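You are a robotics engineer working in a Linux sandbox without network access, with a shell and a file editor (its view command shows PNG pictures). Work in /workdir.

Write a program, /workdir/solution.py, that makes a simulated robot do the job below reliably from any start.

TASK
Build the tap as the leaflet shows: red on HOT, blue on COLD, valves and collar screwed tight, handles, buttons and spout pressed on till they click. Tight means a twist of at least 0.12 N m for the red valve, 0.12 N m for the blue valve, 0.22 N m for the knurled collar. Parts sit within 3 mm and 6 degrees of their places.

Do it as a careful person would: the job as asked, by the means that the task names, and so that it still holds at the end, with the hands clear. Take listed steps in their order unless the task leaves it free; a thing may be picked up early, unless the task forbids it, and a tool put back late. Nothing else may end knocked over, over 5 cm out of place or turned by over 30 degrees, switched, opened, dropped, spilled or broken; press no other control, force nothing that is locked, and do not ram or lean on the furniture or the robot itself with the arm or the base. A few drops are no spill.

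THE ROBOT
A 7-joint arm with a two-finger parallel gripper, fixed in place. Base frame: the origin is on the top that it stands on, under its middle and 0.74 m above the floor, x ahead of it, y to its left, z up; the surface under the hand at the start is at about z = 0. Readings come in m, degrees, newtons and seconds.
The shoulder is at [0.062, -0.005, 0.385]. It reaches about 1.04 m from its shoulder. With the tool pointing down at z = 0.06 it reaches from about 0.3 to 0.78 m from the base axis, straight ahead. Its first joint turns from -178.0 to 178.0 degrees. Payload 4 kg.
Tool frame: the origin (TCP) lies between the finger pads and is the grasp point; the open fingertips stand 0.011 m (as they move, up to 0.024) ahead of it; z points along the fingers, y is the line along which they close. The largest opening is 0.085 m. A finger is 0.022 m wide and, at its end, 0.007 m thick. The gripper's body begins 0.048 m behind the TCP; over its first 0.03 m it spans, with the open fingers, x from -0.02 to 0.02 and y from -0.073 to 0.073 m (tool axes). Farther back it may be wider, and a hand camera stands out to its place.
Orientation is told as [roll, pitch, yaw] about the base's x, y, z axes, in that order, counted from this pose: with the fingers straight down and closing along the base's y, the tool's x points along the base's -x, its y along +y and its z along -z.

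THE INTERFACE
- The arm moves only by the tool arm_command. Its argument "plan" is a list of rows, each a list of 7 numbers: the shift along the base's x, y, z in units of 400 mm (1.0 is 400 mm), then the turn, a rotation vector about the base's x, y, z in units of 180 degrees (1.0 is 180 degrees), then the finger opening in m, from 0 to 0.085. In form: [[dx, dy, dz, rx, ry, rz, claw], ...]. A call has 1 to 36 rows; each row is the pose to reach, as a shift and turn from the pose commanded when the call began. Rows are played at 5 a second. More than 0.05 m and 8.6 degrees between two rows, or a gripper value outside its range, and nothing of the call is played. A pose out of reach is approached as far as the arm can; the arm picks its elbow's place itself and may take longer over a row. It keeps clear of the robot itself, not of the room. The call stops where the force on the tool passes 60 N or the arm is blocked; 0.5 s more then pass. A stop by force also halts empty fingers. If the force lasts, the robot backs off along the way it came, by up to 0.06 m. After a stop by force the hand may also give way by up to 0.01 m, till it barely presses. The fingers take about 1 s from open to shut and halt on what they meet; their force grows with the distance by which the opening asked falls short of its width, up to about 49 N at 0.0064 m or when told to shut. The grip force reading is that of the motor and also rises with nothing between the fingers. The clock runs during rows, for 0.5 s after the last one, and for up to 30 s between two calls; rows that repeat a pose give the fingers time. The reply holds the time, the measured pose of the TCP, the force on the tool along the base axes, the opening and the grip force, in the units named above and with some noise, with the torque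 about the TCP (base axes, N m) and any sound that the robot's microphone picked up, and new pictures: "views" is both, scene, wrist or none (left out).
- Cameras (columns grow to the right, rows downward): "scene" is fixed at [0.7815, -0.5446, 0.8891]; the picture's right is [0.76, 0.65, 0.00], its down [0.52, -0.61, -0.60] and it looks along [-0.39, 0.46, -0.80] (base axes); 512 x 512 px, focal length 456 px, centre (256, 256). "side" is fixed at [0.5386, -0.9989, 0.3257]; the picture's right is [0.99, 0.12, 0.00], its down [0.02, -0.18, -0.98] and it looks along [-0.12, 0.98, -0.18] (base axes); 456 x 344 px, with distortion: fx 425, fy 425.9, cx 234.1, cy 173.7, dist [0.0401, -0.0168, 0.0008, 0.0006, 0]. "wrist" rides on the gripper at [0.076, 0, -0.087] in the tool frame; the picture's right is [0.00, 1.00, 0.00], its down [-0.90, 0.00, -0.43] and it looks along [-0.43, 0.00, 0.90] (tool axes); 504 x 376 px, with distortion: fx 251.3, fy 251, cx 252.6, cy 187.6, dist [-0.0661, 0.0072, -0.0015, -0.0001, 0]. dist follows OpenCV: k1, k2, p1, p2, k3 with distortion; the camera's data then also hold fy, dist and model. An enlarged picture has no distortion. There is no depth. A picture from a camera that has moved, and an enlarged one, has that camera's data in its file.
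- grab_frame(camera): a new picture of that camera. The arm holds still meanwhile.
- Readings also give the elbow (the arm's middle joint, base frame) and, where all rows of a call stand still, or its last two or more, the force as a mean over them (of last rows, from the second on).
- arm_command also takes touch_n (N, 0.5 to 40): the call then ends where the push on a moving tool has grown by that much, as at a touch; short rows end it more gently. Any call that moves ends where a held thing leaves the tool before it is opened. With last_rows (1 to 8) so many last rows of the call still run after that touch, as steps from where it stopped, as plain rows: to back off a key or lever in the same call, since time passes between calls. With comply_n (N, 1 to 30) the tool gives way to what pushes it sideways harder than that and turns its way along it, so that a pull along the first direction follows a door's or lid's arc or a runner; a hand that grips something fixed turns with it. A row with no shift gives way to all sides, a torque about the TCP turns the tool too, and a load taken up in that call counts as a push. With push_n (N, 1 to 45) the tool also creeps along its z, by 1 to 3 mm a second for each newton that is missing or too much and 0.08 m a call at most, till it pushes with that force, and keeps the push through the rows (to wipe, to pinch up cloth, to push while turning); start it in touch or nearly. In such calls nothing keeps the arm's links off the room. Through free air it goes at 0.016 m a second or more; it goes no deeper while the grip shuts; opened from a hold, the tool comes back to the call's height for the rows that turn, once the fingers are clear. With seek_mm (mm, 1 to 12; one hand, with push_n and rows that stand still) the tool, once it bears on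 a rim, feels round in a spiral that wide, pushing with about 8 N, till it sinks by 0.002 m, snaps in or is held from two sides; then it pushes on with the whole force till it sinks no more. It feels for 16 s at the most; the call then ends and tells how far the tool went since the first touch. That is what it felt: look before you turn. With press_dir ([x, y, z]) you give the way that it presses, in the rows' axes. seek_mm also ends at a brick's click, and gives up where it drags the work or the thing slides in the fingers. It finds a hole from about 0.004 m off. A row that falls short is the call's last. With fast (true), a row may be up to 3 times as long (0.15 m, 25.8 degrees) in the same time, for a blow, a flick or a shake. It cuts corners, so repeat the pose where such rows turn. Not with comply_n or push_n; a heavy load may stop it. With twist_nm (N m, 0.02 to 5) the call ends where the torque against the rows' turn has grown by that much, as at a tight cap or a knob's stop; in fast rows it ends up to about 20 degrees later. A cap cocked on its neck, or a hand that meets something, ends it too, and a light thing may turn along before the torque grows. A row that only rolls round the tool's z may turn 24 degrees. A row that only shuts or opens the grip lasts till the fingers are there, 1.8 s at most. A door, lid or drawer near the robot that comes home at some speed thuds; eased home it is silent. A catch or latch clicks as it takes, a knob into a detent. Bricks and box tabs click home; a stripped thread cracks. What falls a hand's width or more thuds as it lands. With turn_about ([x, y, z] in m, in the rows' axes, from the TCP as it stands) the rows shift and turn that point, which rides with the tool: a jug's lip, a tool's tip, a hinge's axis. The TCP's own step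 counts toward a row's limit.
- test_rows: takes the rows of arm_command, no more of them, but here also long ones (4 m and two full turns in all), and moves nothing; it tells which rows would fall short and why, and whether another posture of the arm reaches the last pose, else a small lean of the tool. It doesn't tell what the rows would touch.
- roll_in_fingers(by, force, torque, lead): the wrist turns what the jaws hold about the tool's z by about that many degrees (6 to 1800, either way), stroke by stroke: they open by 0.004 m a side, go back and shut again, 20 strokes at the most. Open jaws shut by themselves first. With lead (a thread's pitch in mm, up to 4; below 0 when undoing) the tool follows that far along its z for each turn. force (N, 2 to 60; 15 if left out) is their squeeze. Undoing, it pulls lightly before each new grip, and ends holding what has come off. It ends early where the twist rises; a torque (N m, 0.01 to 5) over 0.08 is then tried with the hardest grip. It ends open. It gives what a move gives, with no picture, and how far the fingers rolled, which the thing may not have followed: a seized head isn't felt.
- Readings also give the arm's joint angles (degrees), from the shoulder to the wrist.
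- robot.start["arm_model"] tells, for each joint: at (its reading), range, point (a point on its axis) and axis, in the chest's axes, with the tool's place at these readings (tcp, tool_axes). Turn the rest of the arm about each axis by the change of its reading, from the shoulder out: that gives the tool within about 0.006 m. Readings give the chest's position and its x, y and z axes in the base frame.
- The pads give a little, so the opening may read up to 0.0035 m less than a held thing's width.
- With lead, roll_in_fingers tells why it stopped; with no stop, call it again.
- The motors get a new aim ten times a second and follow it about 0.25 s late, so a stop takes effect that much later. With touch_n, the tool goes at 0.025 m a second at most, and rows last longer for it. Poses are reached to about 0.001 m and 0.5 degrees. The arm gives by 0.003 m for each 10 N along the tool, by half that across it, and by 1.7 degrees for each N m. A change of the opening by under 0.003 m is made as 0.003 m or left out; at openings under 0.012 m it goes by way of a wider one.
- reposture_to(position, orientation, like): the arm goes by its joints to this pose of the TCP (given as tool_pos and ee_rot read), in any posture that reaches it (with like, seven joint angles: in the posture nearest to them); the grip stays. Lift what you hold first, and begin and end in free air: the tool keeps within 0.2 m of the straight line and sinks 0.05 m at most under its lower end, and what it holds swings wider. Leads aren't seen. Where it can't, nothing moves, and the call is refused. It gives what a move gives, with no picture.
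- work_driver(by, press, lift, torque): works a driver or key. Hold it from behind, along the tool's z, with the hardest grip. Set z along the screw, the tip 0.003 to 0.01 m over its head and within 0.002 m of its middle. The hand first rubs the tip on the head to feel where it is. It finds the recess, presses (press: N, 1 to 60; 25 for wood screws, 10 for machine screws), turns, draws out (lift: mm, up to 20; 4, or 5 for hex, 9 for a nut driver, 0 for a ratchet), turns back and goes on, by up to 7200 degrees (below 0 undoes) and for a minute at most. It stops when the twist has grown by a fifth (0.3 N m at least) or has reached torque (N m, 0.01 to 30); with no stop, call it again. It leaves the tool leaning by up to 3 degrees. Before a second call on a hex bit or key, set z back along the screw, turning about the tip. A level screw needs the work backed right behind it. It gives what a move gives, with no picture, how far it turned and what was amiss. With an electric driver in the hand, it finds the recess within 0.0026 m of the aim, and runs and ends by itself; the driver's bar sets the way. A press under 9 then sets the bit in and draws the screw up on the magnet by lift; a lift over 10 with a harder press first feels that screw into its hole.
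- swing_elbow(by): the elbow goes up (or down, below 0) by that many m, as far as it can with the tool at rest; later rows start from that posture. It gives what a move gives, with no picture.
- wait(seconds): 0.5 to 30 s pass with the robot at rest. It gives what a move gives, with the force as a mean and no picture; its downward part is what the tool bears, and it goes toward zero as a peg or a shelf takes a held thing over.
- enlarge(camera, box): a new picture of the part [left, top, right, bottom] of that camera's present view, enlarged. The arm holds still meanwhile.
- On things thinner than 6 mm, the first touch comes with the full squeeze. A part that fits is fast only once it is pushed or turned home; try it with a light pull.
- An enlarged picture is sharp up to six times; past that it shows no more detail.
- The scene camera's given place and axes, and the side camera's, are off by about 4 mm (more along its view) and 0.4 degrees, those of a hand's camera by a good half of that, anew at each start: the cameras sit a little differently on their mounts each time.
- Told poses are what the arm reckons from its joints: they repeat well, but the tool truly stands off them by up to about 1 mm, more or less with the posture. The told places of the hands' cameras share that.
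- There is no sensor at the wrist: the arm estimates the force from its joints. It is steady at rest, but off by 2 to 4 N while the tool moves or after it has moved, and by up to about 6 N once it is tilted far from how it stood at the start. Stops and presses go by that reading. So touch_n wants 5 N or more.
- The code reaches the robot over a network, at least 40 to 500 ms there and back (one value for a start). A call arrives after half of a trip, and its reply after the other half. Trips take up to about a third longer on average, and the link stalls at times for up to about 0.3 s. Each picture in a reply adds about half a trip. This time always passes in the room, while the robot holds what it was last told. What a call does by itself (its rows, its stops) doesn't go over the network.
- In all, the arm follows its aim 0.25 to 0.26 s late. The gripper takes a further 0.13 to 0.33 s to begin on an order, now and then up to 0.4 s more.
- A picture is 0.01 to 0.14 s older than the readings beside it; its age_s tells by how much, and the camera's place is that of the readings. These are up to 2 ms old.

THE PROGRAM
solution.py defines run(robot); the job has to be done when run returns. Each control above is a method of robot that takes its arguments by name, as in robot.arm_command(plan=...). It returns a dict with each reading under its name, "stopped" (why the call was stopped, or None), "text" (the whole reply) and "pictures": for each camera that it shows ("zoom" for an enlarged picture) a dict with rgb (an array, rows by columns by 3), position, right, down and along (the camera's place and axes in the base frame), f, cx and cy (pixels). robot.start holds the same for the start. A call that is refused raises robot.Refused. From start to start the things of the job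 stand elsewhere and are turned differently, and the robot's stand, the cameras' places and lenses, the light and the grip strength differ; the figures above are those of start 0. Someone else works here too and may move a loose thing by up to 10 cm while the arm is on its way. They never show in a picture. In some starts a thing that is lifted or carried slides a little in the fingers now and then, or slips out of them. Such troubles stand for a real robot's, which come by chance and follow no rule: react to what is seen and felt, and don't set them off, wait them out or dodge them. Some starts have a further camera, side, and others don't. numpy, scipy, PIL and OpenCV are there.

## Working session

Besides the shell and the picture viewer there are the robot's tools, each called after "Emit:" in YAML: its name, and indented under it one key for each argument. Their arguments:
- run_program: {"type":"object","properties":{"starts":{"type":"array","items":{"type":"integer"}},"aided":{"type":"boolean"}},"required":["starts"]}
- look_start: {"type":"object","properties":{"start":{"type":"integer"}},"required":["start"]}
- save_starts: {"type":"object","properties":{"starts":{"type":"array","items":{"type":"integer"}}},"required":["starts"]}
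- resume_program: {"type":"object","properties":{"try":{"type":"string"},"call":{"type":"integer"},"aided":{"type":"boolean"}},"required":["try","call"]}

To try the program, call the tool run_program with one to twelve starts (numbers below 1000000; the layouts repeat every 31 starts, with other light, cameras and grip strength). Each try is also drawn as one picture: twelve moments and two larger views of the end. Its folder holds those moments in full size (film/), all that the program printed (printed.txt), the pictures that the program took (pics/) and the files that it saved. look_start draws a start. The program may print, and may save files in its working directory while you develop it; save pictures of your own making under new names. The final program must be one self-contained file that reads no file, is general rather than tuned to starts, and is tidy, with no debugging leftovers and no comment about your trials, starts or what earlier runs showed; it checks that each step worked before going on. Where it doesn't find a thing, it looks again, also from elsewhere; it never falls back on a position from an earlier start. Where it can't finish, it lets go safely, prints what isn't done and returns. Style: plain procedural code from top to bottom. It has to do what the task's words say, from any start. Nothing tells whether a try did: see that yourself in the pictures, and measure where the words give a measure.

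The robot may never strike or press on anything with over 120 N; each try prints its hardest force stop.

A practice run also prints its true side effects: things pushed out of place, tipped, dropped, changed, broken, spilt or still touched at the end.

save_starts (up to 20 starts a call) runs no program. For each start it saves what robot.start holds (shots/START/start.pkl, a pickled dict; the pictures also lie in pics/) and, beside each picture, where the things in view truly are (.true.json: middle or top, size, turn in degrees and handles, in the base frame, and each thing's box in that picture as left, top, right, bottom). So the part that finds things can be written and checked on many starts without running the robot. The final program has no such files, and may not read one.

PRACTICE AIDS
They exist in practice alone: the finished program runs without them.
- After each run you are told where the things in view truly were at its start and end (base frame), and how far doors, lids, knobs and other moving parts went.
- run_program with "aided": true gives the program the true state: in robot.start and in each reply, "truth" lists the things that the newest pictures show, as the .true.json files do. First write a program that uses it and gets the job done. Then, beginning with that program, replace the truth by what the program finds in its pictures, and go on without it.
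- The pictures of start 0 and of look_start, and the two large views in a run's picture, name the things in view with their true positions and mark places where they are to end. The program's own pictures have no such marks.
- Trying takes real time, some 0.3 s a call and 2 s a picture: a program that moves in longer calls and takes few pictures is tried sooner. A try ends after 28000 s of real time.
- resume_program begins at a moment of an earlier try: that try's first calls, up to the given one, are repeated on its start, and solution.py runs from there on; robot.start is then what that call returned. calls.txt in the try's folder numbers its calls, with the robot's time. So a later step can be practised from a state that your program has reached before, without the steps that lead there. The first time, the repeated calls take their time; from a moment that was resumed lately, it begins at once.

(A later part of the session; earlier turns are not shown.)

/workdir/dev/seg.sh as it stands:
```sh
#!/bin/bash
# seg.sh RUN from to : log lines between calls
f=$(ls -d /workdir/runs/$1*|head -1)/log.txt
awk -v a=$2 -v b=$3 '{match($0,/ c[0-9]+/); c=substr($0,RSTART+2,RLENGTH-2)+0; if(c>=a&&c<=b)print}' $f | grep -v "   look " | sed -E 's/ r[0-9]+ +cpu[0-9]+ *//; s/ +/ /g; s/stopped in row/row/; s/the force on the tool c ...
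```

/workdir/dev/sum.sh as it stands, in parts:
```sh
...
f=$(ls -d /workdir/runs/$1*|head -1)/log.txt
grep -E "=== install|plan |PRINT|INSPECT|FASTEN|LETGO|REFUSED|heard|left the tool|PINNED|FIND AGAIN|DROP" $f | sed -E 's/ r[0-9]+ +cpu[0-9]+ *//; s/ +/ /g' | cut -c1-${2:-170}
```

```bash
cd /workdir; cat dev/real.py; cat dev/sim.py; cat dev/L2.py
```

```text
"""real.py RUN... : the mock run from a real start's state"""
sys_argv=list(__import__('sys').argv); __import__('sys').argv=['x']
exec(open('/workdir/dev/sim.py').read())
def layout(r):
    load_state(r,'00'); now.held=None
    W.true={p.name:p.pose for p in now.parts}; W.rng=np.random.default_rng(0); W.grip=None; W.hits=[]; W.notes=[]; W.dropped=set()
for r in sys_argv[1:]:
    class S(str):
        def __index__(s): return 9000+int(s.split('start')[1])
    one(S(r))
"""sim.py seed0 seed1 [drop] : run the real control flow on random layouts, with perfect sight and no physics"""
exec(open('/workdir/dev/L2.py').read())
import builtins, traceback, collections
BASES=[(-401,-312,-45),(-397,-316,0),(-350,290,45),(-449,289,45),(-398,-209,0),(397,-312,-135),(550,242,135),(-400,291,45),(496,-313,-135),(601,187,135),(-502,241,45),(-603,-207,0),(-453,243,45),(-503,193,45),(-401,-312,-45),(597,194,135)]
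PLACES=np.load('/workdir/dev/places.npy'); W=SimpleNamespace(); HARD=int(os.environ.get('HARD',0))
def rest_of(part,pose):
    t=angle_between(pose[:3,2],Z)
    if part.kind=='spout' and t<20 and pose[2,3]>0: return pose
    want={'button':(0,50,90,180),'liner':(0,82,180),'handle':(0,0,27,153,180),'valve':(90,),'spout':(90,)}.get(part.kind,(0,90,180))
    new=min(want,key=lambda w:abs(w-t)); ax=unit(np.cross(Z,pose[:3,2])+1e-9*X)
    if part.kind=='handle': new=0 if t<90 else 180
    att=turn(ax,new-t)@shift(-pose[:3,3])@pose
    if part.kind=='valve':
        k=min(range(0,60,2),key=lambda a:resting(part.solid,att@turn(Z,a),0)[2,3]); att=att@turn(Z,k)
    c=centre_of(part,pose); onb=(abs(carry(inverse(now.tap.pose),c)[:2])<(.14,.05)).all()
    return shift(c*(1,1,0)+Z*0.0205*onb)@resting(part.solid,att,0)
def free_pose(part,rng,rests,gap,box=((-.36,-.32),(.47,.22)),near=None):
    oth=obstacles(part); tree=KDTree(oth[:,:2]); tall=oth[oth[:,2]>.1][::10,:2]
    for _ in range(9000):
        p=carry(now.tap.pose,(*(PLACES[rng.integers(len(PLACES))]+rng.normal(0,.03,2)),0))*(1,1,0)
        if near is not None: p=near*(1,1,0)+np.append(rng.uniform(-.1,.1,2),0)
        if not .25<norm(p)<1.0 or not .17<p[0]<.95: continue
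        if near is None and norm(p)>.87 and carry(inverse(now.tap.pose),p)[0]<-.2: continue
        if HARD and near is None and not (norm(p)<.36 or norm(p)>.88 or norm(tall-p[:2]).min()<.08): continue
        if near is None and rng.random()>np.interp(norm(p),(.26,.35,.8,1),(.7,1,1,.4)): continue
        pose=shift(p)@turn(Z,rng.uniform(0,360))@rests[rng.integers(len(rests))]
        if tree.query(carry(pose,part.points)[:,:2])[0].min()>gap: return pose
def layout(seed):
    rng=np.random.default_rng(seed)
    load_state('032_start9','00')
    for t in now.things: t.pose=None; t.done=False; t.last_seen=None
    bx,by,yaw=BASES[rng.integers(len(BASES))]; b=np.array([bx,by,0])*MM+np.append(rng.uniform(-.02,.02,2),0)
    now.tap.pose=turn(Z,yaw)@shift(-b); T=now.tap.pose
    now.rack.pose=T@shift(-.17,-.125,0); now.holder.pose=T@shift(-.253,.052,0); now.parts[-1].pose=T@shift(-.253,.052,.0036)@turn(X,3)
    now.leaflet.pose=T@shift(rng.uniform(-.07,.07),rng.uniform(.25,.33),0)@turn(Z,rng.uniform(-15,15))
    for p in now.parts[:-1]: p.pose=free_pose(p,rng,p.rests,0.013)
    now.joints=np.array([0,20,0,95,0,65,0.]); now.tool=now.aim=tool_pose(now.joints); now.width=now.opening=0.085
    now.repeats=0; now.dice=np.random.default_rng(0); now.held=None; now.force=np.zeros(3); now.stop=None; now.clicked=False
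    W.true={p.name:p.pose for p in now.parts}; W.rng=rng; W.grip=None; W.hits=[]; W.notes=[]; W.dropped=set()
    return rng
TRUE_LOW,TRUE_HIGH=np.array([(-175,175),(-126,126),(-1,1),(2,145),(-175,175),(-117,117),(-175,175)]).T
def true_postures(tool):
    global JOINT_LOW,JOINT_HIGH
    a,b=JOINT_LOW,JOINT_HIGH; JOINT_LOW,JOINT_HIGH=TRUE_LOW,TRUE_HIGH
    try: return postures(tool)
    finally: JOINT_LOW,JOINT_HIGH=a,b
def watch(tool,joints):
    pts=np.concatenate([STAND]+[carry(t.pose if t.name not in W.true else W.true[t.name],t.points) for t in now.things if t is not W.part and t is not now.held])
    held,now.held=now.held,None; boxes=present_boxes(joints); now.held=held
    if clearance(tool,boxes,pts,MM)==0 and not W.pressing: W.hits.append('/'.join(f.name for f in traceback.extract_stack()[-7:-2]))
def command(control,aim=None,**k):
    now.stop=None; W.calls+=1
    if control=='reposture_to':
        for j in np.linspace(now.joints,np.array(k['like']),8): watch(tool_pose(j),j)
        now.joints=np.array(k['like']); now.tool=now.aim=aim
        if now.held and W.drop and now.held.name not in W.dropped and W.rng.random()<W.drop:
            p=now.held; W.dropped.add(p.name); pose=free_pose(p,W.rng,p.rests[:len(p.rests)*(p.kind!='spout')]+p.tumbles,0.002,near=aim[:3,3])
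            if pose is not None:
                W.true[p.name]=rest_of(p,pose) if p.kind=='valve' else pose; now.width=0; now.stop='left the tool'; W.notes.append('drop:%s'%p.kind)
    elif control=='roll_in_fingers': now.stop='twist'; W.true[W.part.name]=shift(0,0,0)@now.tap.pose@shift(W.part.x,0,W.part.home)@turn(Z,heading((inverse(now.tap.pose)@W.part.pose)[:,0]))
    elif 'push_n' in k:
        now.clicked=True
        if not now.held: W.true[W.part.name]=now.tap.pose@shift(W.part.x,0,W.part.home)@turn(Z,heading((inverse(now.tap.pose)@W.part.pose)[:,0]))
    else:
        if miss(aim)>1e-6:
            if k.get('touch_n') in (6,10) and now.held and (now.held.kind!='button' or k['touch_n']==6): aim=lifted(aim,3*MM)
            if k.get('touch_n')==6 and not now.held: aim=lifted(aim,8.5*MM)
            a=now.tool; sl,sp=aim[:3,3]-a[:3,3],turn_between(a,aim)
            for s in np.linspace(0,1,2+int(norm(sl)/0.02))[1:]:
                t=shift(s*sl)@turn_about(a[:3,3],sp,s)@a; ps=true_postures(t)
                if not ps: now.stop='out of reach'; W.notes.append('reach:'+'/'.join(f.name for f in traceback.extract_stack()[-4:-2])); now.aim=now.tool; return
                now.joints=min(ps,key=lambda p:joint_span(p,now.joints)); now.tool=now.aim=t; watch(t,now.joints)
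            if k.get('touch_n')==20: W.true[W.part.name]=shift(sl)@W.true[W.part.name]; W.notes.append('drag:'+W.part.kind)
        elif not now.held:
            fn=traceback.extract_stack()[-4].name
            now.width=W.grip.width if now.opening==0 and fn=='pick_up' else now.opening
            watch(now.tool,now.joints)
def wrap(name,after=None,before=None):
    f=globals()[name]
    def g(*a,**k):
        if before: before(*a,**k)
        r=f(*a,**k)
        if after: after(r,*a,**k)
        return r
    globals()[name]=g
wrap('plan_pick',lambda r,part:setattr(W,'grip',r))
wrap('winding_route',lambda r,*a:W.notes.append('rrt:%s'%(r and len(r))))
def _let(part,*a):
    pose=now.tool@now.hold
    if on_column(part,carry(pose,.03*Z)):
        W.true[part.name]=now.tap.pose@shift(part.x,0,part.home if part.kind=='spout' else part.landing)@turn(Z,heading((inverse(now.tap.pose)@pose)[:,0]))
    else: W.true[part.name]=rest_of(part,pose); W.notes.append('detour:'+part.kind)
wrap('let_go',None,_let)
wrap('fasten',lambda *a:setattr(W,'pressing',False),lambda *a:setattr(W,'pressing',True))
def look(name,point=None,window=0): return SimpleNamespace(pose=now.tool@now.cameras['wrist'].mount,camera=name)
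def examine(view,thing,poses,reach): return 0.9,W.true[thing.name]
def with_letter(view,part,pose): return pose
def measure_hold(part,more=()): check_hold(part); return True
def column_in(view,part): return now.tap.pose
def inspect(part): part.pose=W.true[part.name]; return True
def without_known(view,spared=()): return view
def search(views,mesh,poses,step,slides): return [(1,W.true[W.part.name])]
def refined(views,part,pose): return (0.9 if norm(centre_of(part,pose)-part.last_seen)<0.05 else 0),pose
def close_looks(view,thing,rests): yield view,None
def best_match(view,thing,poses,step,reach): return 0.9,W.true.get(thing.name,thing.pose)
def correct_camera(*a): return 1
def print(*a,**k): W.notes.append(' '.join(map(str,a)))
def one(seed,drop=0):
    layout(seed); W.drop=drop; W.calls=0; W.pressing=False; W.part=None; t=time.time(); ok=True
    try: measure_tap()
    except Mishap as e: W.notes.append('measure_tap: %s'%e); ok=False
    for part in now.parts:
        W.part=part; st=pickle.dumps((dict(vars(now)),dict(vars(W)))); t1=time.time()
        install(part)
        if time.time()-t1>40: W.notes.append('slow:%s:%d'%(part.kind,time.time()-t1))
        if not part.done:
            ok=False; open('/tmp/fails/%d_%d.pkl'%(seed,now.parts.index(part)),'wb').write(st); W.notes.append('FAILED %d_%d %s r=%.2f'%(seed,now.parts.index(part),part.name,norm(centre_of(part,W.true[part.name])[:2])))
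            now.held=None; part.done=True; part.pose=W.true[part.name]=now.tap.pose@shift(part.x,0,part.home)
            now.joints=np.array([0,20,0,95,0,65,0.]); now.tool=now.aim=tool_pose(now.joints); now.width=now.opening=0.085
    builtins.print(seed,'ok  ' if ok else 'FAIL','%ds %dc'%(time.time()-t,W.calls),dict(collections.Counter(W.notes)),'HITS %s'%dict(collections.Counter(W.hits)) if W.hits else '',flush=True)
def reload(tag):
    a,b=pickle.load(open('/tmp/fails/%s.pkl'%tag,'rb')); vars(now).update(a); vars(W).update(b); W.notes=[]; W.hits=[]
    fresh={t.name:t for t in (*new_fixtures(),*new_parts())}
    for t in now.things:
        for k,v in vars(fresh[t.name]).items():
            if k not in ('pose','done','last_seen'): setattr(t,k,v)
    W.part=thing(W.part.name); return W.part
os.makedirs('/tmp/fails',exist_ok=True)
if sys.argv[0].endswith('sim.py'):
    if sys.argv[1]=='again':
        for tag in sys.argv[2:]:
            part=reload(tag); t=time.time(); install(part); builtins.print(tag,part.name,'ok' if part.done else 'FAIL','%ds'%(time.time()-t),dict(collections.Counter(W.notes)),'HITS %s'%dict(collections.Counter(W.hits)) if W.hits else '',flush=True)
    else:
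        for seed in range(int(sys.argv[1]),int(sys.argv[2])): one(seed,float(sys.argv[3]) if len(sys.argv)>3 else 0)

import glob,json,sys,os,pickle,re,time
sys.path.insert(0,'/workdir/dev')
src=''.join(open(f).read() for f in sorted(glob.glob('/workdir/src/[a-y]_*.py')))
open('/tmp/all.py','w').write(src); exec(compile(src,'/tmp/all.py','exec'))
from PIL import Image
np.set_printoptions(precision=4,suppress=True,linewidth=200)
NOARM=block((0,1),(0,1),(-900,-899),PLAIN)
def rundir(r): return glob.glob('/workdir/runs/'+r+'*')[0]
def loadp(f):
    p=json.load(open(f.replace('.png','.json'))); p['rgb']=np.array(Image.open(f).convert('RGB')); return p
def load_state(r,tag=''):
    f=sorted(glob.glob(rundir(r)+'/state_'+tag+'*'))[0]
    vars(now).update(pickle.load(open(f,'rb'))); now.repeats=0; now.dice=np.random.default_rng(0)
    fresh={t.name:t for t in (*new_fixtures(),*new_parts())}
    for t in now.things:
        for k,v in vars(fresh[t.name]).items():
            if k not in ('pose','done','last_seen'): setattr(t,k,v)
def V(r,n,cam=None):
    calls=[int(l.split()[0]) for l in open(rundir(r)+'/calls.txt') if 'enlarge' in l]
    p=loadp(sorted(glob.glob(rundir(r)+'/pics/*_zoom.png'),key=lambda f:int(os.path.basename(f).split('_')[0]))[calls.index(n)])
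    cam=cam or ('scene' if p['rgb'].shape[0]==512 else 'wrist')
    c=now.cameras[cam]; v=new_view(p,camera_pose(p)@c.fix,c.grey,NOARM); v.camera=cam; return v
def thing(name): return [t for t in now.things if name in t.name][0]
def overlay(view,meshes,k=1,sp=3,cover=None):
    im=cv2.resize(view.rgb,None,fx=k,fy=k,interpolation=cv2.INTER_CUBIC)
    for m in meshes:
        pts,n=contour(view,m,sp,cover)
        if len(pts)==0: continue
        uv=pixels(view,pts); o,w=edge_offsets(view,uv,n,1.0)
        for (u,v),ww in zip(uv*k,w):
            cv2.circle(im,(int((u-.5)*16),int((v-.5)*16)),8,(0,255,0) if ww>0.4 else (255,0,255),-1,cv2.LINE_AA,4)
    return im
def montage(ims,out='/tmp/a.png',cols=3,labels=None):
    h=max(i.shape[0] for i in ims); w=max(i.shape[1] for i in ims)
    rows=(len(ims)+cols-1)//cols
    M=np.zeros((rows*h,cols*w,3),np.uint8)
    for k,i in enumerate(ims):
        if labels is not None:
            i=np.ascontiguousarray(i).copy(); cv2.putText(i,str(labels[k]),(4,16),0,0.5,(0,0,0),3); cv2.putText(i,str(labels[k]),(4,16),0,0.5,(255,255,0),1)
        M[(k//cols)*h:(k//cols)*h+i.shape[0],(k%cols)*w:(k%cols)*w+i.shape[1]]=i
    Image.fromarray(M).save(out)
def P(pose):
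    pose=inverse(now.tap.pose)@pose
    return '(%.1f %.1f %.1f | yaw %.1f tilt %.1f)' % (*(pose[:3, 3] / MM), heading(pose[:, 0]), angle_between(pose[:3, 2], Z))
def likes(r,word):
    out=[]
    for l in open(glob.glob(rundir(r)+'/log.txt')[0] if glob.glob(rundir(r)+'/log.txt') else rundir(r)+'/printed.txt'):
        m=re.search(r' c(\d+) .* like (\w+) (.*?) ([\d.]+) \(',l)
        if m and word in m[3]: out.append((int(m[1]),m[2],m[3],float(m[4])))
    return out
```

```bash
cd /workdir; export OMP_NUM_THREADS=1; (timeout 500 python dev/real.py 033_start10 > /tmp/r1.txt 2>&1 &) ; timeout 500 python dev/real.py 033_start11 033_start13 2>&1 | tail; cat /tmp/r1.txt
```

```text
033_start11 ok   56s 277c {'detour:valve': 1} 
033_start13 ok   27s 255c {} 
033_start10 ok   41s 272c {'detour:valve': 1} 
```

```bash
cd /workdir; dev/seg.sh 033_start12 315 370 210
```

```text
[ 657 c315] . arm_c 1 (52.1 -196.8 32.1 | yaw -81.5 tilt 0.1) w42.9 F [-1.4 1.8 -0.7] J [ 2 64 2 73 -2 43 -81] 
[ 659 c316] . arm_c 3 (51.9 -196.6 86.7 | yaw -81.5 tilt 0.0) w42.9 F [-0.1 2.6 -3.9] J [ 2 58 2 73 -2 48 -81] 
[ 659 c316] route 2
[ 660 c317] . arm_c 2 (51.8 -196.7 127.7 | yaw -81.5 tilt 0.1) w42.9 F [-1.6 1.1 -2. ] J [ 2 55 2 73 -2 53 -81] 
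[ 660 c317] route 2
[ 662 c318] . repos 0 (-0.3 0.6 152.5 | yaw -45.0 tilt 0.7) w42.9 F [-0.4 0. -2.5] J [ 22 51 0 76 0 53 -66] 
[ 664 c319] . arm_c 1 (-0.3 0.9 152.8 | yaw -45.0 tilt 0.7) w42.9 F [-1.7 -0.4 -1.7] J [ 22 51 0 76 0 53 -66] 
[ 664 c319] TRUE knurled collar [ -0.2 0.9 133. ] yaw -140 tilt 1
[ 664 c320] hold before [ 0.1 0. 31.7] [ 0.016 -0.004 -1. ]
[ 664 c320] TRUE knurled collar [ -0.2 0.9 132. ] yaw -140 tilt 1
[ 664 c321] fit #143 c321 edges 0.71 moved [-0.6 -0.2 -0.4] [-0. -0.2 -0.3]
[ 664 c321] hold [-0.2 0.5 32.1] [ 0.013 -0.001 -1. ]
[ 664 c321] fit #144 c320 edges 0.45 moved [0.3 0.1 0. ] [0. 0. 0.]
[ 665 c322] . arm_c 1 (1.1 1.2 128.1 | yaw -44.5 tilt 0.9) w42.9 F [-1.1 0.4 -3.2] J [ 22 53 0 77 0 50 -66] 
[ 666 c323] . arm_c 1 (0.2 0.6 127.0 | yaw -44.5 tilt 0.8) w42.9 F [-0.3 1.5 -0.7] J [ 22 53 0 77 0 50 -66] 
[ 669 c324] . arm_c 12 (-0.1 0.5 107.7 | yaw -44.5 tilt 0.8) w42.9 F [-2.3 0.8 2.4] J [ 22 55 1 77 0 48 -66] {'touch_n': 10} 
[ 669 c324] LETGO collar (-0.2 0.0 75.6 | yaw 30.1 tilt 0.1)
[ 671 c325] . arm_c 1 (-0.1 0.5 107.7 | yaw -44.5 tilt 0.8) w59.1 F [-0.3 1.8 -2.5] J [ 22 55 1 77 0 48 -66] 
[ 672 c326] . arm_c 3 (-0.2 0.6 150.1 | yaw -44.5 tilt 0.8) w59.1 F [-1.3 0.2 -0.6] J [ 22 51 1 76 0 52 -66] 
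[ 673 c327] . arm_c 1 (0.9 0.0 150.3 | yaw -44.5 tilt 0.3) w59.1 F [-1.5 1.3 -1. ] J [ 21 51 0 76 0 53 -65] 
[ 673 c327] TRUE knurled collar [-0.2 0.9 87. ] yaw -139 tilt 0
[ 673 c328] fit #145 c328 edges 0.51 moved [ 0.3 0. -0. ] [0. 0. 0.]
[ 673 c328] fit #146 c328 edges 0.73 moved [ 0.6 -0.2 0.3] [ 0.5 0.2 -0.3]
[ 673 c328] like wrist collar 0.73 (0.3 -0.1 75.9 | yaw 29.8 tilt 0.6)
[ 673 c328] fit #147 c328 edges 0.74 moved [ 0.9 -0.5 -2.1] [-0. -0.1 -0.1]
[ 673 c328] like wrist collar 0.74 (0.7 -0.5 76.5 | yaw 30.0 tilt 0.1)
[ 673 c328] fit #148 c328 edges 0.74 moved [ 0.5 -0.1 3. ] [ 0.7 0.3 -0.4]
[ 673 c328] like wrist collar 0.74 (0.2 0.1 75.6 | yaw 29.7 tilt 0.8)
[ 673 c328] INSPECT collar (0.4 -0.5 76.5 | yaw 30.0 tilt 0.1)
[ 675 c329] . arm_c 1 (-0.5 0.5 133.5 | yaw -44.5 tilt 0.2) w59.1 F [-1. 2. -2.] J [ 21 53 0 76 0 51 -65] 
[ 676 c330] . arm_c 6 (-0.2 -0.2 108.1 | yaw -44.5 tilt 0.2) w59.1 F [-0.6 1. -1. ] J [ 21 55 1 77 0 48 -65] {'touch_n': 12} 
[ 741 c331] . roll_ 0 (-0.2 0.7 104.8 | yaw -45.0 tilt 0.2) w64.0 F [-1.3 1.4 -2. ] J [ 26 55 9 77 -10 49 -59] {'by': 720, 'force': 30, 'torque': 0.45, 'lead': 1.5} >> fingers rolled: 720.0 | strokes: 6
[ 785 c332] . roll_ 0 (-0.2 0.8 103.8 | yaw 7.4 tilt 0.3) w64.0 F [-1.5 0.5 -2. ] J [ 20 56 -3 76 3 49 -16] {'by': 720, 'force': 30, 'torque': 0.45, 'lead': 1.5} >> fingers rolled: 349.0 | strokes: 5 | stopped:
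[ 799 c333] . roll_ 0 (-0.3 0.7 103.4 | yaw -16.3 tilt 0.0) w63.7 F [-1.8 0.2 -2. ] J [ 23 55 3 77 -4 48 -35] {'by': 90, 'force': 30, 'torque': 0.45, 'lead': 1.5} >> fingers rolled: 21.0 | strokes: 2 | stopped:
[ 800 c334] . arm_c 2 (-0.8 0.7 163.9 | yaw -16.3 tilt 0.1) w63.7 F [-2.1 0.2 -3.4] J [ 23 50 4 75 -3 55 -35] 
[ 800 c334] FASTEN collar True (0.4 -0.5 71.6 | yaw 30.0 tilt 0.1)
[ 801 c335] . arm_c 1 (0.8 -0.4 146.0 | yaw -16.3 tilt 0.0) w63.7 F [-0.6 1. -0.4] J [ 23 52 3 76 -3 53 -35] 
[ 801 c335] TRUE knurled collar [-0.2 0.9 83. ] yaw -147 tilt 0
[ 801 c336] fit #149 c336 edges 0.53 moved [ 0.4 -0. -0. ] [0. 0. 0.]
[ 801 c336] fit #150 c336 edges 0.72 moved [0.4 0.2 0.6] [ 0.4 -0.2 0.3]
[ 801 c336] like wrist collar 0.72 (0.8 -0.2 72.2 | yaw 30.3 tilt 0.5)
[ 801 c336] fit #151 c336 edges 0.72 moved [ 0.5 0.2 -2.2] [ 0.2 -0.4 2. ]
[ 801 c336] like wrist collar 0.72 (1.0 -0.3 72.5 | yaw 32.0 tilt 0.5)
[ 801 c336] fit #152 c336 edges 0.69 moved [0.1 0.3 3.2] [0.4 0.1 0.5]
[ 801 c336] like wrist collar 0.69 (0.5 -0.1 71.8 | yaw 30.4 tilt 0.4)
[ 801 c336] INSPECT collar (0.4 -0.2 72.2 | yaw 30.3 tilt 0.5)
[ 801 c336] === end collar True
[ 801 c336] === install spout
[ 801 c336] plan spout tool (-254.8 46.1 115.4 | yaw 89.7 tilt 0.1) camup 0.00 width 0.021 open 0.037000000000000005 J [ 42. 31. 0. 117. 0. 32. 48.] 
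[ 803 c337] . arm_c 1 (0.6 -0.3 146.2 | yaw -16.3 tilt 0.0) w37.6 F [-0.6 1. -0.4] J [ 23 52 3 76 -3 53 -35] 
[ 803 c337] route 2
[ 808 c338] . repos 0 (-256.0 46.7 210.6 | yaw 89.8 tilt 0.3) w37.6 F [ 0.7 0.1 -0.9] J [ 40 26 -2 115 1 39 47] 
[ 809 c339] . arm_c 2 (-254.7 46.0 169.8 | yaw 89.7 tilt 0.3) w37.6 F [-1.5 0.9 -2.2] J [ 40 31 -2 117 2 32 47] 
[ 809 c339] TRUE swan neck spout [-250.2 -0.8 80.7] yaw 0 tilt 3
[ 809 c340] fit #153 c340 edges 0.90 moved [0. 3.5 1. ] [-0.1 0.1 0.2]
[ 809 c340] like wrist spout 0.90 (-249.8 47.9 3.0 | yaw -0.1 tilt 2.4)
[ 810 c341] . arm_c 1 (-249.6 40.4 146.1 | yaw 89.8 tilt 0.1) w37.6 F [-0.1 0.9 -0.5] J [ 39 34 -2 118 2 28 47] 
[ 812 c342] . arm_c 6 (-249.9 40.7 116.6 | yaw 89.8 tilt 0.1) w37.6 F [-1.5 1.3 -0.4] J [ 39 38 -2 119 3 23 47] {'touch_n': 12} 
[ 814 c343] . arm_c 1 (-249.6 41.0 116.5 | yaw 89.8 tilt 0.1) w20.8 F [-1.5 1.8 -0.6] J [ 39 38 -2 119 3 23 47] 
[ 815 c344] . arm_c 3 (-250.0 40.9 172.0 | yaw 89.8 tilt 0.1) w20.8 F [-1.1 3. -3. ] J [ 38 31 -3 117 3 32 47] 
[ 815 c344] route 3
[ 819 c345] . repos 0 (-92.4 42.4 270.1 | yaw 89.0 tilt 7.7) w20.8 F [-2.1 0.7 -3. ] J [29 30 -2 93 4 50 56] 
[ 820 c346] . repos 0 (-0.7 -0.7 238.2 | yaw 90.0 tilt 2.2) w20.8 F [-0.2 2.4 -2.8] J [22 45 -1 70 3 66 67] 
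[ 821 c347] . arm_c 1 (-0.2 -1.7 238.4 | yaw 90.0 tilt 2.2) w20.8 F [ 1.2 1.8 -3.4] J [22 45 -1 70 3 66 67] 
[ 821 c347] TRUE swan neck spout [ -1.5 -45.1 203. ] yaw 0 tilt 1
[ 821 c348] hold before [ 7.1 -0. 113.5] [-0.044 0. -0.999]
[ 821 c348] TRUE swan neck spout [ -0.5 -45.1 204. ] yaw 0 tilt 1
[ 821 c349] fit #155 c349 edges 0.71 moved [-0. 1.2 -0.2] [0.9 0.2 0.3]
[ 821 c349] hold [ 9.4 -0.5 112.7] [-0.06 0.003 -0.998]
[ 821 c349] fit #156 c348 edges 0.56 moved [0.1 0.1 0. ] [0. 0. 0.]
[ 823 c350] . arm_c 1 (0.7 -2.6 212.3 | yaw 89.5 tilt 3.5) w20.8 F [-0.8 1.3 -2.9] J [22 47 0 71 4 63 65] 
[ 828 c351] . arm_c 24 (-0.1 -3.3 167.4 | yaw 89.5 tilt 3.8) w20.8 F [-3.5 -2.7 2.7] J [23 51 1 73 4 58 65] {'touch_n': 10} 
[ 831 c352] . arm_c 12 (-0.3 -5.3 164.9 | yaw 89.4 tilt 3.5) w20.8 F [-15. -9.5 28. ] J [22 51 0 74 4 57 66] {'push_n': 30, 'press_dir': [0, 0, -1]} >> heard: snap
[ 831 c352] LETGO spout (-0.4 -2.7 51.8 | yaw -0.2 tilt 0.1)
[ 832 c353] . arm_c 1 (-0.3 -5.3 164.9 | yaw 89.4 tilt 3.5) w20.8 F [-10.8 -7.9 17.1] J [22 50 0 74 4 57 66] 
[ 833 c354] . arm_c 1 (-0.3 -5.3 164.9 | yaw 89.4 tilt 3.5) w20.8 F [-8.2 -6.8 10.5] J [22 50 0 74 4 57 66] 
[ 834 c355] . arm_c 1 (-0.4 -5.3 164.9 | yaw 89.4 tilt 3.5) w20.8 F [-6.5 -6.1 5.8] J [22 50 0 74 4 57 65] 
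[ 836 c356] . arm_c 1 (-0.4 -5.2 164.9 | yaw 89.4 tilt 3.5) w37.3 F [-1.6 1.1 -0.6] J [22 50 0 74 4 57 65] 
[ 837 c357] . arm_c 4 (-0.6 2.2 230.8 | yaw 89.4 tilt 3.5) w37.3 F [-2.1 0.9 -1.5] J [23 46 0 70 4 66 65] 
[ 838 c358] . arm_c 1 (0.2 1.5 230.6 | yaw 89.4 tilt 3.5) w50.2 F [-0.7 1.1 -1. ] J [23 46 0 70 4 66 65] 
[ 839 c359] . arm_c 1 (-0.8 0.5 253.9 | yaw 89.5 tilt 0.3) w50.2 F [-0.9 2.6 -1.9] J [20 44 -2 70 2 66 68] 
[ 839 c359] TRUE swan neck spout [ -1.5 -49.1 131. ] yaw -1 tilt 0
[ 839 c360] fit #157 c360 edges 0.69 moved [-0. -0.3 -0. ] [0. 0. 0.]
[ 839 c360] fit #158 c360 edges 0.95 moved [0. 0.1 0.6] [ 0. -0. -0.6]
[ 839 c360] like wrist spout 0.95 (-0.0 -2.6 52.3 | yaw -0.8 tilt 0.1)
[ 839 c360] fit #159 c360 edges 0.96 moved [-0. 0.4 -1.7] [-0.4 -0. -0.6]
[ 839 c360] like wrist spout 0.96 (-0.0 -2.8 52.7 | yaw -0.8 tilt 0.5)
[ 839 c360] fit #160 c360 edges 0.82 moved [0.1 0.2 0.9] [-0.1 -0.1 -0.4]
[ 839 c360] like wrist spout 0.82 (0.1 -2.7 49.5 | yaw -0.7 tilt 0.2)
[ 839 c360] INSPECT spout (0.0 -2.6 52.7 | yaw -0.8 tilt 0.5)
[ 839 c360] route 2
[ 844 c361] . repos 0 (-0.0 0.1 255.7 | yaw 149.3 tilt 0.2) w50.2 F [-1.3 1.5 -1.9] J [ 19 44 -4 70 2 67 127] 
[ 845 c362] . arm_c 1 (-0.0 0.3 255.9 | yaw 149.3 tilt 0.2) w50.2 F [-1.5 1.6 -1.9] J [ 19 44 -4 70 2 67 127] 
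[ 845 c363] fit #161 c363 edges 0.68 moved [-0.2 -0. -0. ] [0. 0. 0.]
[ 845 c363] fit #162 c363 edges 0.82 moved [0.4 0.5 0. ] [-0.7 -0.1 -0.1]
[ 845 c363] like wrist spout 0.82 (0.7 -3.1 52.1 | yaw -0.9 tilt 1.2)
[ 845 c363] fit #163 c363 edges 0.81 moved [ 0.2 0.9 -2.1] [-0.7 -0.3 -0. ]
[ 845 c363] like wrist spout 0.81 (0.7 -2.7 53.0 | yaw -0.8 tilt 1.2)
[ 845 c363] fit #164 c363 edges 0.80 moved [0.7 0.1 2.2] [-0.6 -0.1 -0.3]
[ 845 c363] like wrist spout 0.80 (1.0 -3.3 51.5 | yaw -1.1 tilt 1.0)
[ 845 c363] INSPECT spout (0.9 -3.0 52.1 | yaw -0.9 tilt 1.2)
[ 845 c363] route 2
[ 848 c364] . repos 0 (-0.0 0.9 255.6 | yaw 179.2 tilt 0.3) w50.2 F [-0.4 2.3 -1.3] J [ 20 44 -1 70 1 67 158] 
[ 848 c365] . arm_c 1 (-0.1 -0.6 255.5 | yaw 179.1 tilt 0.3) w50.2 F [ 0.4 0.9 -0.3] J [ 20 44 -1 70 1 66 158] 
[ 848 c366] fit #165 c366 edges 0.62 moved [-0.4 0.1 -0. ] [0. 0. 0.]
[ 848 c366] fit #166 c366 edges 0.79 moved [0. 0.3 0.1] [-0.3 -0.1 -0.1]
[ 848 c366] like wrist spout 0.79 (1.1 -3.1 52.0 | yaw -1.0 tilt 1.5)
[ 848 c366] fit #167 c366 edges 0.81 moved [-0.3 0.6 -2.1] [-0.3 -0.3 0. ]
[ 848 c366] like wrist spout 0.81 (0.9 -2.9 52.8 | yaw -0.9 tilt 1.6)
[ 848 c366] fit #168 c366 edges 0.77 moved [ 0.3 -0.1 2.2] [-0.2 0.1 -0.2]
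[ 848 c366] like wrist spout 0.77 (1.1 -3.4 51.1 | yaw -1.1 tilt 1.4)
[ 848 c366] INSPECT spout (1.3 -3.0 52.8 | yaw -0.9 tilt 1.6)
[ 848 c366] PRINT spout: it does not sit right
[ 848 c366] plan spout tool (0.5 -3.2 166.4 | yaw 89.1 tilt 0.4) camup -0.00 width 0.021 open 0.037000000000000005 J [21. 46. 0. 73. 0. 61. 68.] 
[ 851 c367] . arm_c 1 (-0.2 -0.5 255.6 | yaw 179.1 tilt 0.3) w37.3 F [ 0.5 0.9 -0.4] J [ 20 44 -1 70 1 66 158] 
[ 851 c367] route 2
[ 856 c368] . repos 0 (-0.4 -2.0 261.3 | yaw 89.1 tilt 0.3) w37.3 F [-1.5 1.5 -2.1] J [22 43 2 70 -1 67 69] 
[ 857 c369] . arm_c 2 (0.3 -3.5 221.3 | yaw 89.2 tilt 0.3) w37.3 F [-0.9 1.4 0.2] J [21 46 1 73 -1 62 69] 
[ 857 c370] fit #169 c370 edges 0.96 moved [-0.6 4. -0.2] [-0.2 0.4 0.1]
[ 857 c370] like wrist spout 0.96 (0.2 -5.0 52.4 | yaw -0.8 tilt 1.7)
```

```bash
cd /workdir; for r in 019_start2 025_start1 027_start0 027_start5 029_start6 029_start7 029_start8 032_start4 032_start9 033_start11 033_start12 033_start13; do echo "== $r"; grep -E "plan spout|LETGO spout|INSPECT spout|TRUE swan|TRUE knurled" runs/$r/log.txt | sed -E 's/ r[0-9]+ +cpu[0-9]+ *//; s/ +/ /g' | tac | awk '/TRUE knurled/{print; exit} {print}' | tac | cut -c1-120 | head -24; done; ls runs/033_start12 | grep -v fit_
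```

```text
== 019_start2
[ 927 c431] TRUE knurled collar [ 1.5 0.6 83.5] yaw -3 tilt 0
[ 927 c432] plan spout tool (-249.6 39.2 121.8 | yaw -90.0 tilt 15.0) camup -0.26 width 0.021 open 0.037000000000000005 
[ 934 c436] TRUE swan neck spout [-249.6 -3.3 81.9] yaw 0 tilt 3
[ 949 c448] TRUE swan neck spout [ -0.4 -49.5 206.5] yaw 0 tilt 0
[ 949 c449] TRUE swan neck spout [ -0.4 -49.5 206.5] yaw 0 tilt 0
[ 969 c458] LETGO spout (1.3 -1.8 52.9 | yaw 0.1 tilt 0.3)
[ 977 c463] TRUE swan neck spout [ 1.6 -50.3 131.5] yaw 0 tilt 1
[ 977 c464] INSPECT spout (0.8 -1.6 49.3 | yaw 0.3 tilt 0.4)
[ 977 c464] plan spout tool (1.0 -3.9 165.9 | yaw -89.7 tilt 0.1) camup 0.00 width 0.021 open 0.037000000000000005 J [ 6
[ 980 c466] TRUE swan neck spout [ 1.6 -50.3 131.5] yaw 0 tilt 1
[ 991 c475] TRUE swan neck spout [ 0.3 -47.4 206.5] yaw 0 tilt 1
[ 991 c476] TRUE swan neck spout [ 0.3 -47.4 207.5] yaw 0 tilt 1
[1007 c484] LETGO spout (1.4 -0.8 50.5 | yaw -0.2 tilt 0.7)
[1014 c489] TRUE swan neck spout [ 0.9 -49.6 131.5] yaw 0 tilt 0
[1014 c490] INSPECT spout (0.3 -1.0 49.4 | yaw 0.3 tilt 0.6)
[1014 c490] plan spout tool (-0.1 -2.8 166.0 | yaw -89.7 tilt 0.2) camup -0.00 width 0.021 open 0.037000000000000005 J [
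[1018 c492] TRUE swan neck spout [ 0.9 -49.6 131.5] yaw 0 tilt 0
[1028 c501] TRUE swan neck spout [ -0.4 -49.5 207.5] yaw 0 tilt 1
[1028 c502] TRUE swan neck spout [ -0.4 -49.5 206.5] yaw 0 tilt 1
[1048 c511] LETGO spout (1.9 -0.7 50.3 | yaw -0.2 tilt 0.7)
[1055 c516] TRUE swan neck spout [ 0.9 -49.6 131.5] yaw 0 tilt 0
[1055 c517] INSPECT spout (0.9 -0.7 49.5 | yaw 0.3 tilt 0.4)
[1055 c517] TRUE swan neck spout [ 0.9 -49.6 131.5] yaw 0 tilt 0
[1055 c518] INSPECT spout (0.6 -0.6 49.3 | yaw 0.4 tilt 0.3)
== 025_start1
[ 949 c411] TRUE knurled collar [ 0.2 -1.3 83. ] yaw 28 tilt 0
[ 949 c412] plan spout tool (-252.8 44.4 116.5 | yaw 89.8 tilt 0.2) camup -0.00 width 0.021 open 0.037000000000000005 J 
[ 958 c415] TRUE swan neck spout [-249.7 -7. 81.3] yaw 1 tilt 3
[ 970 c424] TRUE swan neck spout [ 0.8 -47.4 204. ] yaw 2 tilt 0
[ 970 c425] TRUE swan neck spout [ 0.8 -47.4 204. ] yaw 2 tilt 0
[ 987 c431] LETGO spout (0.4 -1.7 52.4 | yaw 0.2 tilt 0.3)
[ 995 c438] TRUE swan neck spout [ 1.8 -51.3 131. ] yaw 2 tilt 0
[ 995 c439] INSPECT spout (-0.5 -1.9 52.7 | yaw 0.9 tilt 0.4)
[ 997 c440] TRUE swan neck spout [ 1.8 -51.3 131. ] yaw 2 tilt 0
[ 997 c441] INSPECT spout (-0.1 -2.0 52.6 | yaw 1.0 tilt 0.2)
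== 027_start0
[1069 c394] TRUE knurled collar [-0. -2.2 83.5] yaw -38 tilt 0
[1069 c395] plan spout tool (-251.6 42.6 118.6 | yaw 89.2 tilt 0.3) camup -0.00 width 0.021 open 0.037000000000000005 J 
[1078 c398] TRUE swan neck spout [-250.3 -4.9 81.7] yaw 0 tilt 3
[1094 c407] TRUE swan neck spout [ 0.1 -50.3 203.5] yaw 0 tilt 1
[1113 c414] LETGO spout (-0.2 -0.5 52.4 | yaw -0.0 tilt 0.2)
[1123 c421] TRUE swan neck spout [ -0.7 -52.4 131.5] yaw 0 tilt 0
[1123 c422] INSPECT spout (0.1 -0.7 54.0 | yaw -0.3 tilt 0.2)
[1125 c424] INSPECT spout (-0.2 -0.7 53.7 | yaw -0.4 tilt 0.1)
== 027_start5
[1045 c454] TRUE knurled collar [-1.1 0.1 82.9] yaw 291 tilt 0
[1045 c455] plan spout tool (-249.3 44.7 117.1 | yaw 89.7 tilt 1.0) camup 0.00 width 0.021 open 0.037000000000000005 J [
[1055 c460] TRUE swan neck spout [-251.4 -1.3 80.8] yaw 0 tilt 3
[1069 c467] TRUE swan neck spout [ -0.7 -47.4 201.9] yaw -1 tilt 1
[1069 c468] TRUE swan neck spout [ -0.7 -47.4 202.9] yaw -1 tilt 1
[1082 c473] LETGO spout (-0.1 -0.2 52.4 | yaw 0.1 tilt 0.1)
[1089 c479] TRUE swan neck spout [ -1.4 -49.5 130.9] yaw 0 tilt 0
[1089 c480] INSPECT spout (0.1 0.0 54.6 | yaw -0.4 tilt 0.1)
[1090 c482] INSPECT spout (-0.0 0.2 54.3 | yaw -0.5 tilt 0.3)
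== 029_start6
[1074 c417] TRUE knurled collar [ 0.7 0.7 83.4] yaw -159 tilt 0
[1074 c418] plan spout tool (-256.8 49.8 97.9 | yaw 79.8 tilt 30.0) camup -0.50 width 0.021 open 0.037000000000000005 J 
[1083 c422] TRUE swan neck spout [-251.1 -2.5 81.4] yaw 1 tilt 3
[1083 c423] plan spout tool (-251.2 38.6 97.6 | yaw 73.6 tilt 30.1) camup -0.50 width 0.021 open 0.037000000000000005 J 
[1119 c438] PINNED spout (array([-251.4, -4.5, 80.3]), '(-249.9 48.6 5.5 | yaw 0.8 tilt 2.4)') TRUE swan neck spout [-25
[1119 c438] plan spout tool (-250.7 53.1 98.3 | yaw -104.9 tilt 30.0) camup 0.50 width 0.021 open 0.037000000000000005 J
[1152 c450] TRUE swan neck spout [ 0. -48.1 201.4] yaw -1 tilt 4
[1152 c451] TRUE swan neck spout [ 0. -48.1 200.4] yaw -1 tilt 3
[1166 c456] LETGO spout (0.8 -2.0 53.2 | yaw 0.1 tilt 0.9)
[1185 c466] TRUE swan neck spout [ 0.7 -48.8 131.4] yaw 0 tilt 0
[1185 c467] INSPECT spout (0.9 -1.7 50.8 | yaw -0.2 tilt 1.1)
[1187 c469] INSPECT spout (0.7 -1.8 52.1 | yaw -0.1 tilt 1.2)
== 029_start7
[ 892 c387] TRUE knurled collar [-0.9 -0.2 83.2] yaw 39 tilt 0
[ 892 c388] plan spout tool (-252.3 41.9 118.2 | yaw -90.3 tilt 15.0) camup -0.26 width 0.021 open 0.037000000000000005 
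[ 900 c392] TRUE swan neck spout [-251.2 -2.3 81.2] yaw 0 tilt 3
[ 914 c402] TRUE swan neck spout [ -1.1 -51.1 204.2] yaw -1 tilt 0
[ 915 c405] TRUE swan neck spout [ -1.1 -51.1 201.2] yaw 0 tilt 0
[ 925 c410] LETGO spout (-0.3 -0.2 54.5 | yaw 0.1 tilt 0.1)
[ 932 c416] TRUE swan neck spout [ -1.1 -49.7 131.2] yaw 0 tilt 0
[ 932 c417] INSPECT spout (-0.9 -0.1 53.5 | yaw -0.1 tilt 0.4)
[ 934 c419] INSPECT spout (-1.2 0.1 53.2 | yaw 0.0 tilt 0.5)
== 029_start8
[ 984 c385] TRUE knurled collar [-1. 1.9 83.7] yaw 0 tilt 0
[ 984 c386] plan spout tool (-249.6 34.8 132.0 | yaw 90.4 tilt 30.0) camup 0.50 width 0.021 open 0.037000000000000005 J 
[ 993 c390] TRUE swan neck spout [-250.7 0.3 81.6] yaw 0 tilt 3
[1008 c399] TRUE swan neck spout [ -1.5 -50.5 203.7] yaw -1 tilt 1
[1022 c405] LETGO spout (-0.6 2.1 51.2 | yaw -0.3 tilt 0.5)
[1036 c414] TRUE swan neck spout [ -0.7 -48.4 131.7] yaw 0 tilt 0
[1036 c415] INSPECT spout (-0.5 2.2 55.5 | yaw 0.2 tilt 1.0)
[1038 c417] INSPECT spout (-0.4 2.4 55.5 | yaw 0.3 tilt 1.2)
[1044 c420] INSPECT spout (-0.3 -0.4 54.5 | yaw 0.7 tilt 0.3)
== 032_start4
[ 981 c365] TRUE knurled collar [ 2.5 0.5 82.2] yaw 177 tilt 0
[ 981 c366] plan spout tool (-254.2 45.9 118.9 | yaw 89.6 tilt 15.0) camup -0.26 width 0.021 open 0.037000000000000005 J
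[ 989 c369] TRUE swan neck spout [-247.5 -2.2 80. ] yaw 0 tilt 3
[1008 c380] TRUE swan neck spout [ 2.3 -45.5 202.2] yaw 1 tilt 0
[1022 c386] LETGO spout (0.5 -1.9 53.2 | yaw 0.6 tilt 0.9)
[1033 c393] TRUE swan neck spout [ 2.4 -49.5 130.2] yaw 1 tilt 0
[1033 c394] INSPECT spout (0.2 -1.6 52.6 | yaw 0.7 tilt 0.7)
[1035 c396] INSPECT spout (0.1 -1.6 53.2 | yaw 0.6 tilt 0.2)
== 032_start9
[ 974 c365] TRUE knurled collar [ 1.9 -0.6 82.7] yaw 166 tilt 0
[ 974 c366] plan spout tool (-254.3 47.0 118.0 | yaw 89.6 tilt 15.0) camup -0.26 width 0.021 open 0.037000000000000005 J
[ 983 c370] TRUE swan neck spout [-248.4 -3. 80.2] yaw 0 tilt 3
[ 997 c379] TRUE swan neck spout [ 1.6 -45.9 203.7] yaw 1 tilt 0
[1014 c385] LETGO spout (1.2 -3.8 52.1 | yaw -0.0 tilt 0.1)
[1024 c392] TRUE swan neck spout [ 1.7 -50.2 130.7] yaw 1 tilt 0
[1024 c393] INSPECT spout (0.1 -3.8 50.6 | yaw 1.0 tilt 0.1)
[1030 c396] INSPECT spout (1.7 -3.7 51.2 | yaw 0.5 tilt 1.0)
[1036 c399] INSPECT spout (1.8 -3.2 51.9 | yaw 0.6 tilt 1.6)
[1036 c399] plan spout tool (1.3 -3.3 165.5 | yaw 90.6 tilt 0.3) camup -0.00 width 0.021 open 0.037000000000000005 J [ -
[1055 c408] TRUE swan neck spout [ 0.2 -48.8 201.7] yaw 0 tilt 2
[1066 c413] LETGO spout (0.7 1.3 52.4 | yaw 0.1 tilt 0.2)
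[1076 c420] TRUE swan neck spout [ 0.3 -50.2 130.7] yaw -1 tilt 0
[1076 c421] INSPECT spout (0.5 0.7 54.1 | yaw -0.6 tilt 0.7)
[1077 c423] INSPECT spout (0.5 0.8 54.5 | yaw -0.6 tilt 0.9)
== 033_start11
[ 952 c397] TRUE knurled collar [-1.8 0.8 83.5] yaw -74 tilt 0
[ 952 c398] plan spout tool (-253.7 40.9 119.0 | yaw -90.5 tilt 15.0) camup -0.26 width 0.021 open 0.037000000000000005 
[ 960 c402] TRUE swan neck spout [-251.5 -2.5 81.6] yaw 0 tilt 3
[ 976 c412] TRUE swan neck spout [ -1.9 -50.1 204.5] yaw -1 tilt 0
[ 986 c417] LETGO spout (-0.2 -0.3 54.4 | yaw 0.0 tilt 0.3)
[ 996 c424] TRUE swan neck spout [ -2.6 -49.4 131.5] yaw 0 tilt 0
[ 996 c425] INSPECT spout (-0.0 -0.4 53.6 | yaw -0.4 tilt 0.0)
[ 998 c427] INSPECT spout (-0.7 -0.3 53.2 | yaw -0.4 tilt 0.2)
== 033_start12
[ 801 c335] TRUE knurled collar [-0.2 0.9 83. ] yaw -147 tilt 0
[ 801 c336] plan spout tool (-254.8 46.1 115.4 | yaw 89.7 tilt 0.1) camup 0.00 width 0.021 open 0.037000000000000005 J [
[ 809 c339] TRUE swan neck spout [-250.2 -0.8 80.7] yaw 0 tilt 3
[ 821 c347] TRUE swan neck spout [ -1.5 -45.1 203. ] yaw 0 tilt 1
[ 821 c348] TRUE swan neck spout [ -0.5 -45.1 204. ] yaw 0 tilt 1
[ 831 c352] LETGO spout (-0.4 -2.7 51.8 | yaw -0.2 tilt 0.1)
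[ 839 c359] TRUE swan neck spout [ -1.5 -49.1 131. ] yaw -1 tilt 0
[ 839 c360] INSPECT spout (0.0 -2.6 52.7 | yaw -0.8 tilt 0.5)
[ 845 c363] INSPECT spout (0.9 -3.0 52.1 | yaw -0.9 tilt 1.2)
[ 848 c366] INSPECT spout (1.3 -3.0 52.8 | yaw -0.9 tilt 1.6)
[ 848 c366] plan spout tool (0.5 -3.2 166.4 | yaw 89.1 tilt 0.4) camup -0.00 width 0.021 open 0.037000000000000005 J [21
[ 864 c375] TRUE swan neck spout [ -0.5 -47.1 202. ] yaw 0 tilt 2
[ 864 c376] TRUE swan neck spout [ -0.5 -46.1 202. ] yaw 0 tilt 2
[ 879 c381] LETGO spout (1.0 -0.6 52.2 | yaw -0.2 tilt 0.5)
[ 887 c388] TRUE swan neck spout [ -0.5 -49.1 131. ] yaw 0 tilt 0
[ 887 c389] INSPECT spout (0.6 -0.4 53.8 | yaw 0.4 tilt 0.3)
[ 889 c391] INSPECT spout (0.4 -0.5 53.8 | yaw 0.3 tilt 0.2)
== 033_start13
[1069 c399] TRUE knurled collar [-0.3 0.9 83.1] yaw -187 tilt 0
[1069 c400] plan spout tool (-243.0 57.4 96.0 | yaw 60.8 tilt 30.0) camup -0.50 width 0.021 open 0.037000000000000005 J 
[1079 c404] TRUE swan neck spout [-249.9 -1.7 81.2] yaw 0 tilt 3
[1079 c405] plan spout tool (-250.5 40.9 95.8 | yaw 59.8 tilt 30.1) camup -0.50 width 0.021 open 0.037000000000000005 J 
[1085 c408] TRUE swan neck spout [-253.4 -1. 81.2] yaw 0 tilt 4
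[1108 c419] TRUE swan neck spout [ 9.6 -37.3 203.1] yaw 2 tilt 4
[1111 c422] TRUE swan neck spout [ 8.1 -40.1 205.1] yaw 2 tilt 3
[1138 c430] TRUE swan neck spout [ 7.4 -39.4 205.1] yaw 2 tilt 5
[1164 c437] TRUE swan neck spout [ 5.3 -40.1 206.1] yaw 1 tilt 4
[1196 c446] TRUE swan neck spout [ 167.3 -214.7 135. ] yaw -288 tilt 5
[1201 c449] LETGO spout (123.9 -209.7 -3.7 | yaw 71.3 tilt 2.6)
[1212 c454] TRUE swan neck spout [ 163.5 -246.5 11. ] yaw -147 tilt 90
[1228 c458] PINNED spout (array([ 164.5, -246.9, 8. ]), '(93.0 -189.6 3.7 | yaw 118.3 tilt 87.2)') TRUE swan neck spout 
[1228 c458] plan spout tool (117.6 -267.6 28.9 | yaw 108.0 tilt 30.0) camup 0.50 width 0.021 open 0.037000000000000005 J
[1275 c474] TRUE swan neck spout [ 1.7 -49.3 204.1] yaw 0 tilt 3
[1302 c482] TRUE swan neck spout [ 3.2 -49.3 207.1] yaw 4 tilt 4
[1328 c489] TRUE swan neck spout [ 9.5 -48.6 208.1] yaw 12 tilt 1
[1341 c495] LETGO spout (-2.7 0.0 46.3 | yaw -0.4 tilt 1.9)
[1364 c505] TRUE swan neck spout [ 9.5 -48.6 131.1] yaw 11 tilt 0
[1364 c506] INSPECT spout (-1.2 -0.0 46.2 | yaw -0.3 tilt 0.7)
[1366 c508] INSPECT spout (-1.2 -0.0 46.2 | yaw -0.3 tilt 0.7)
[1368 c510] INSPECT spout (-1.2 -0.0 46.2 | yaw -0.3 tilt 0.7)
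[1403 c522] PINNED spout (array([ 7.8, -48.7, 130.8]), '(-5.1 9.5 61.0 | yaw 10.7 tilt 7.0)') TRUE swan neck spout [ 9.5
[1403 c522] plan spout tool (0.7 -5.2 173.4 | yaw -79.3 tilt 1.5) camup 0.00 width 0.021 open 0.037000000000000005 J [-2
calls.txt
film
film.png
log.txt
pics
printed.txt
solution.py
state_00_c49.pkl
state_01_c86.pkl
state_02_c123.pkl
state_03_c146.pkl
state_04_c168.pkl
state_05_c195.pkl
state_06_c222.pkl
state_07_c250.pkl
state_08_c279.pkl
state_09_c307.pkl
state_10_c336.pkl
state_end_c392.pkl
```

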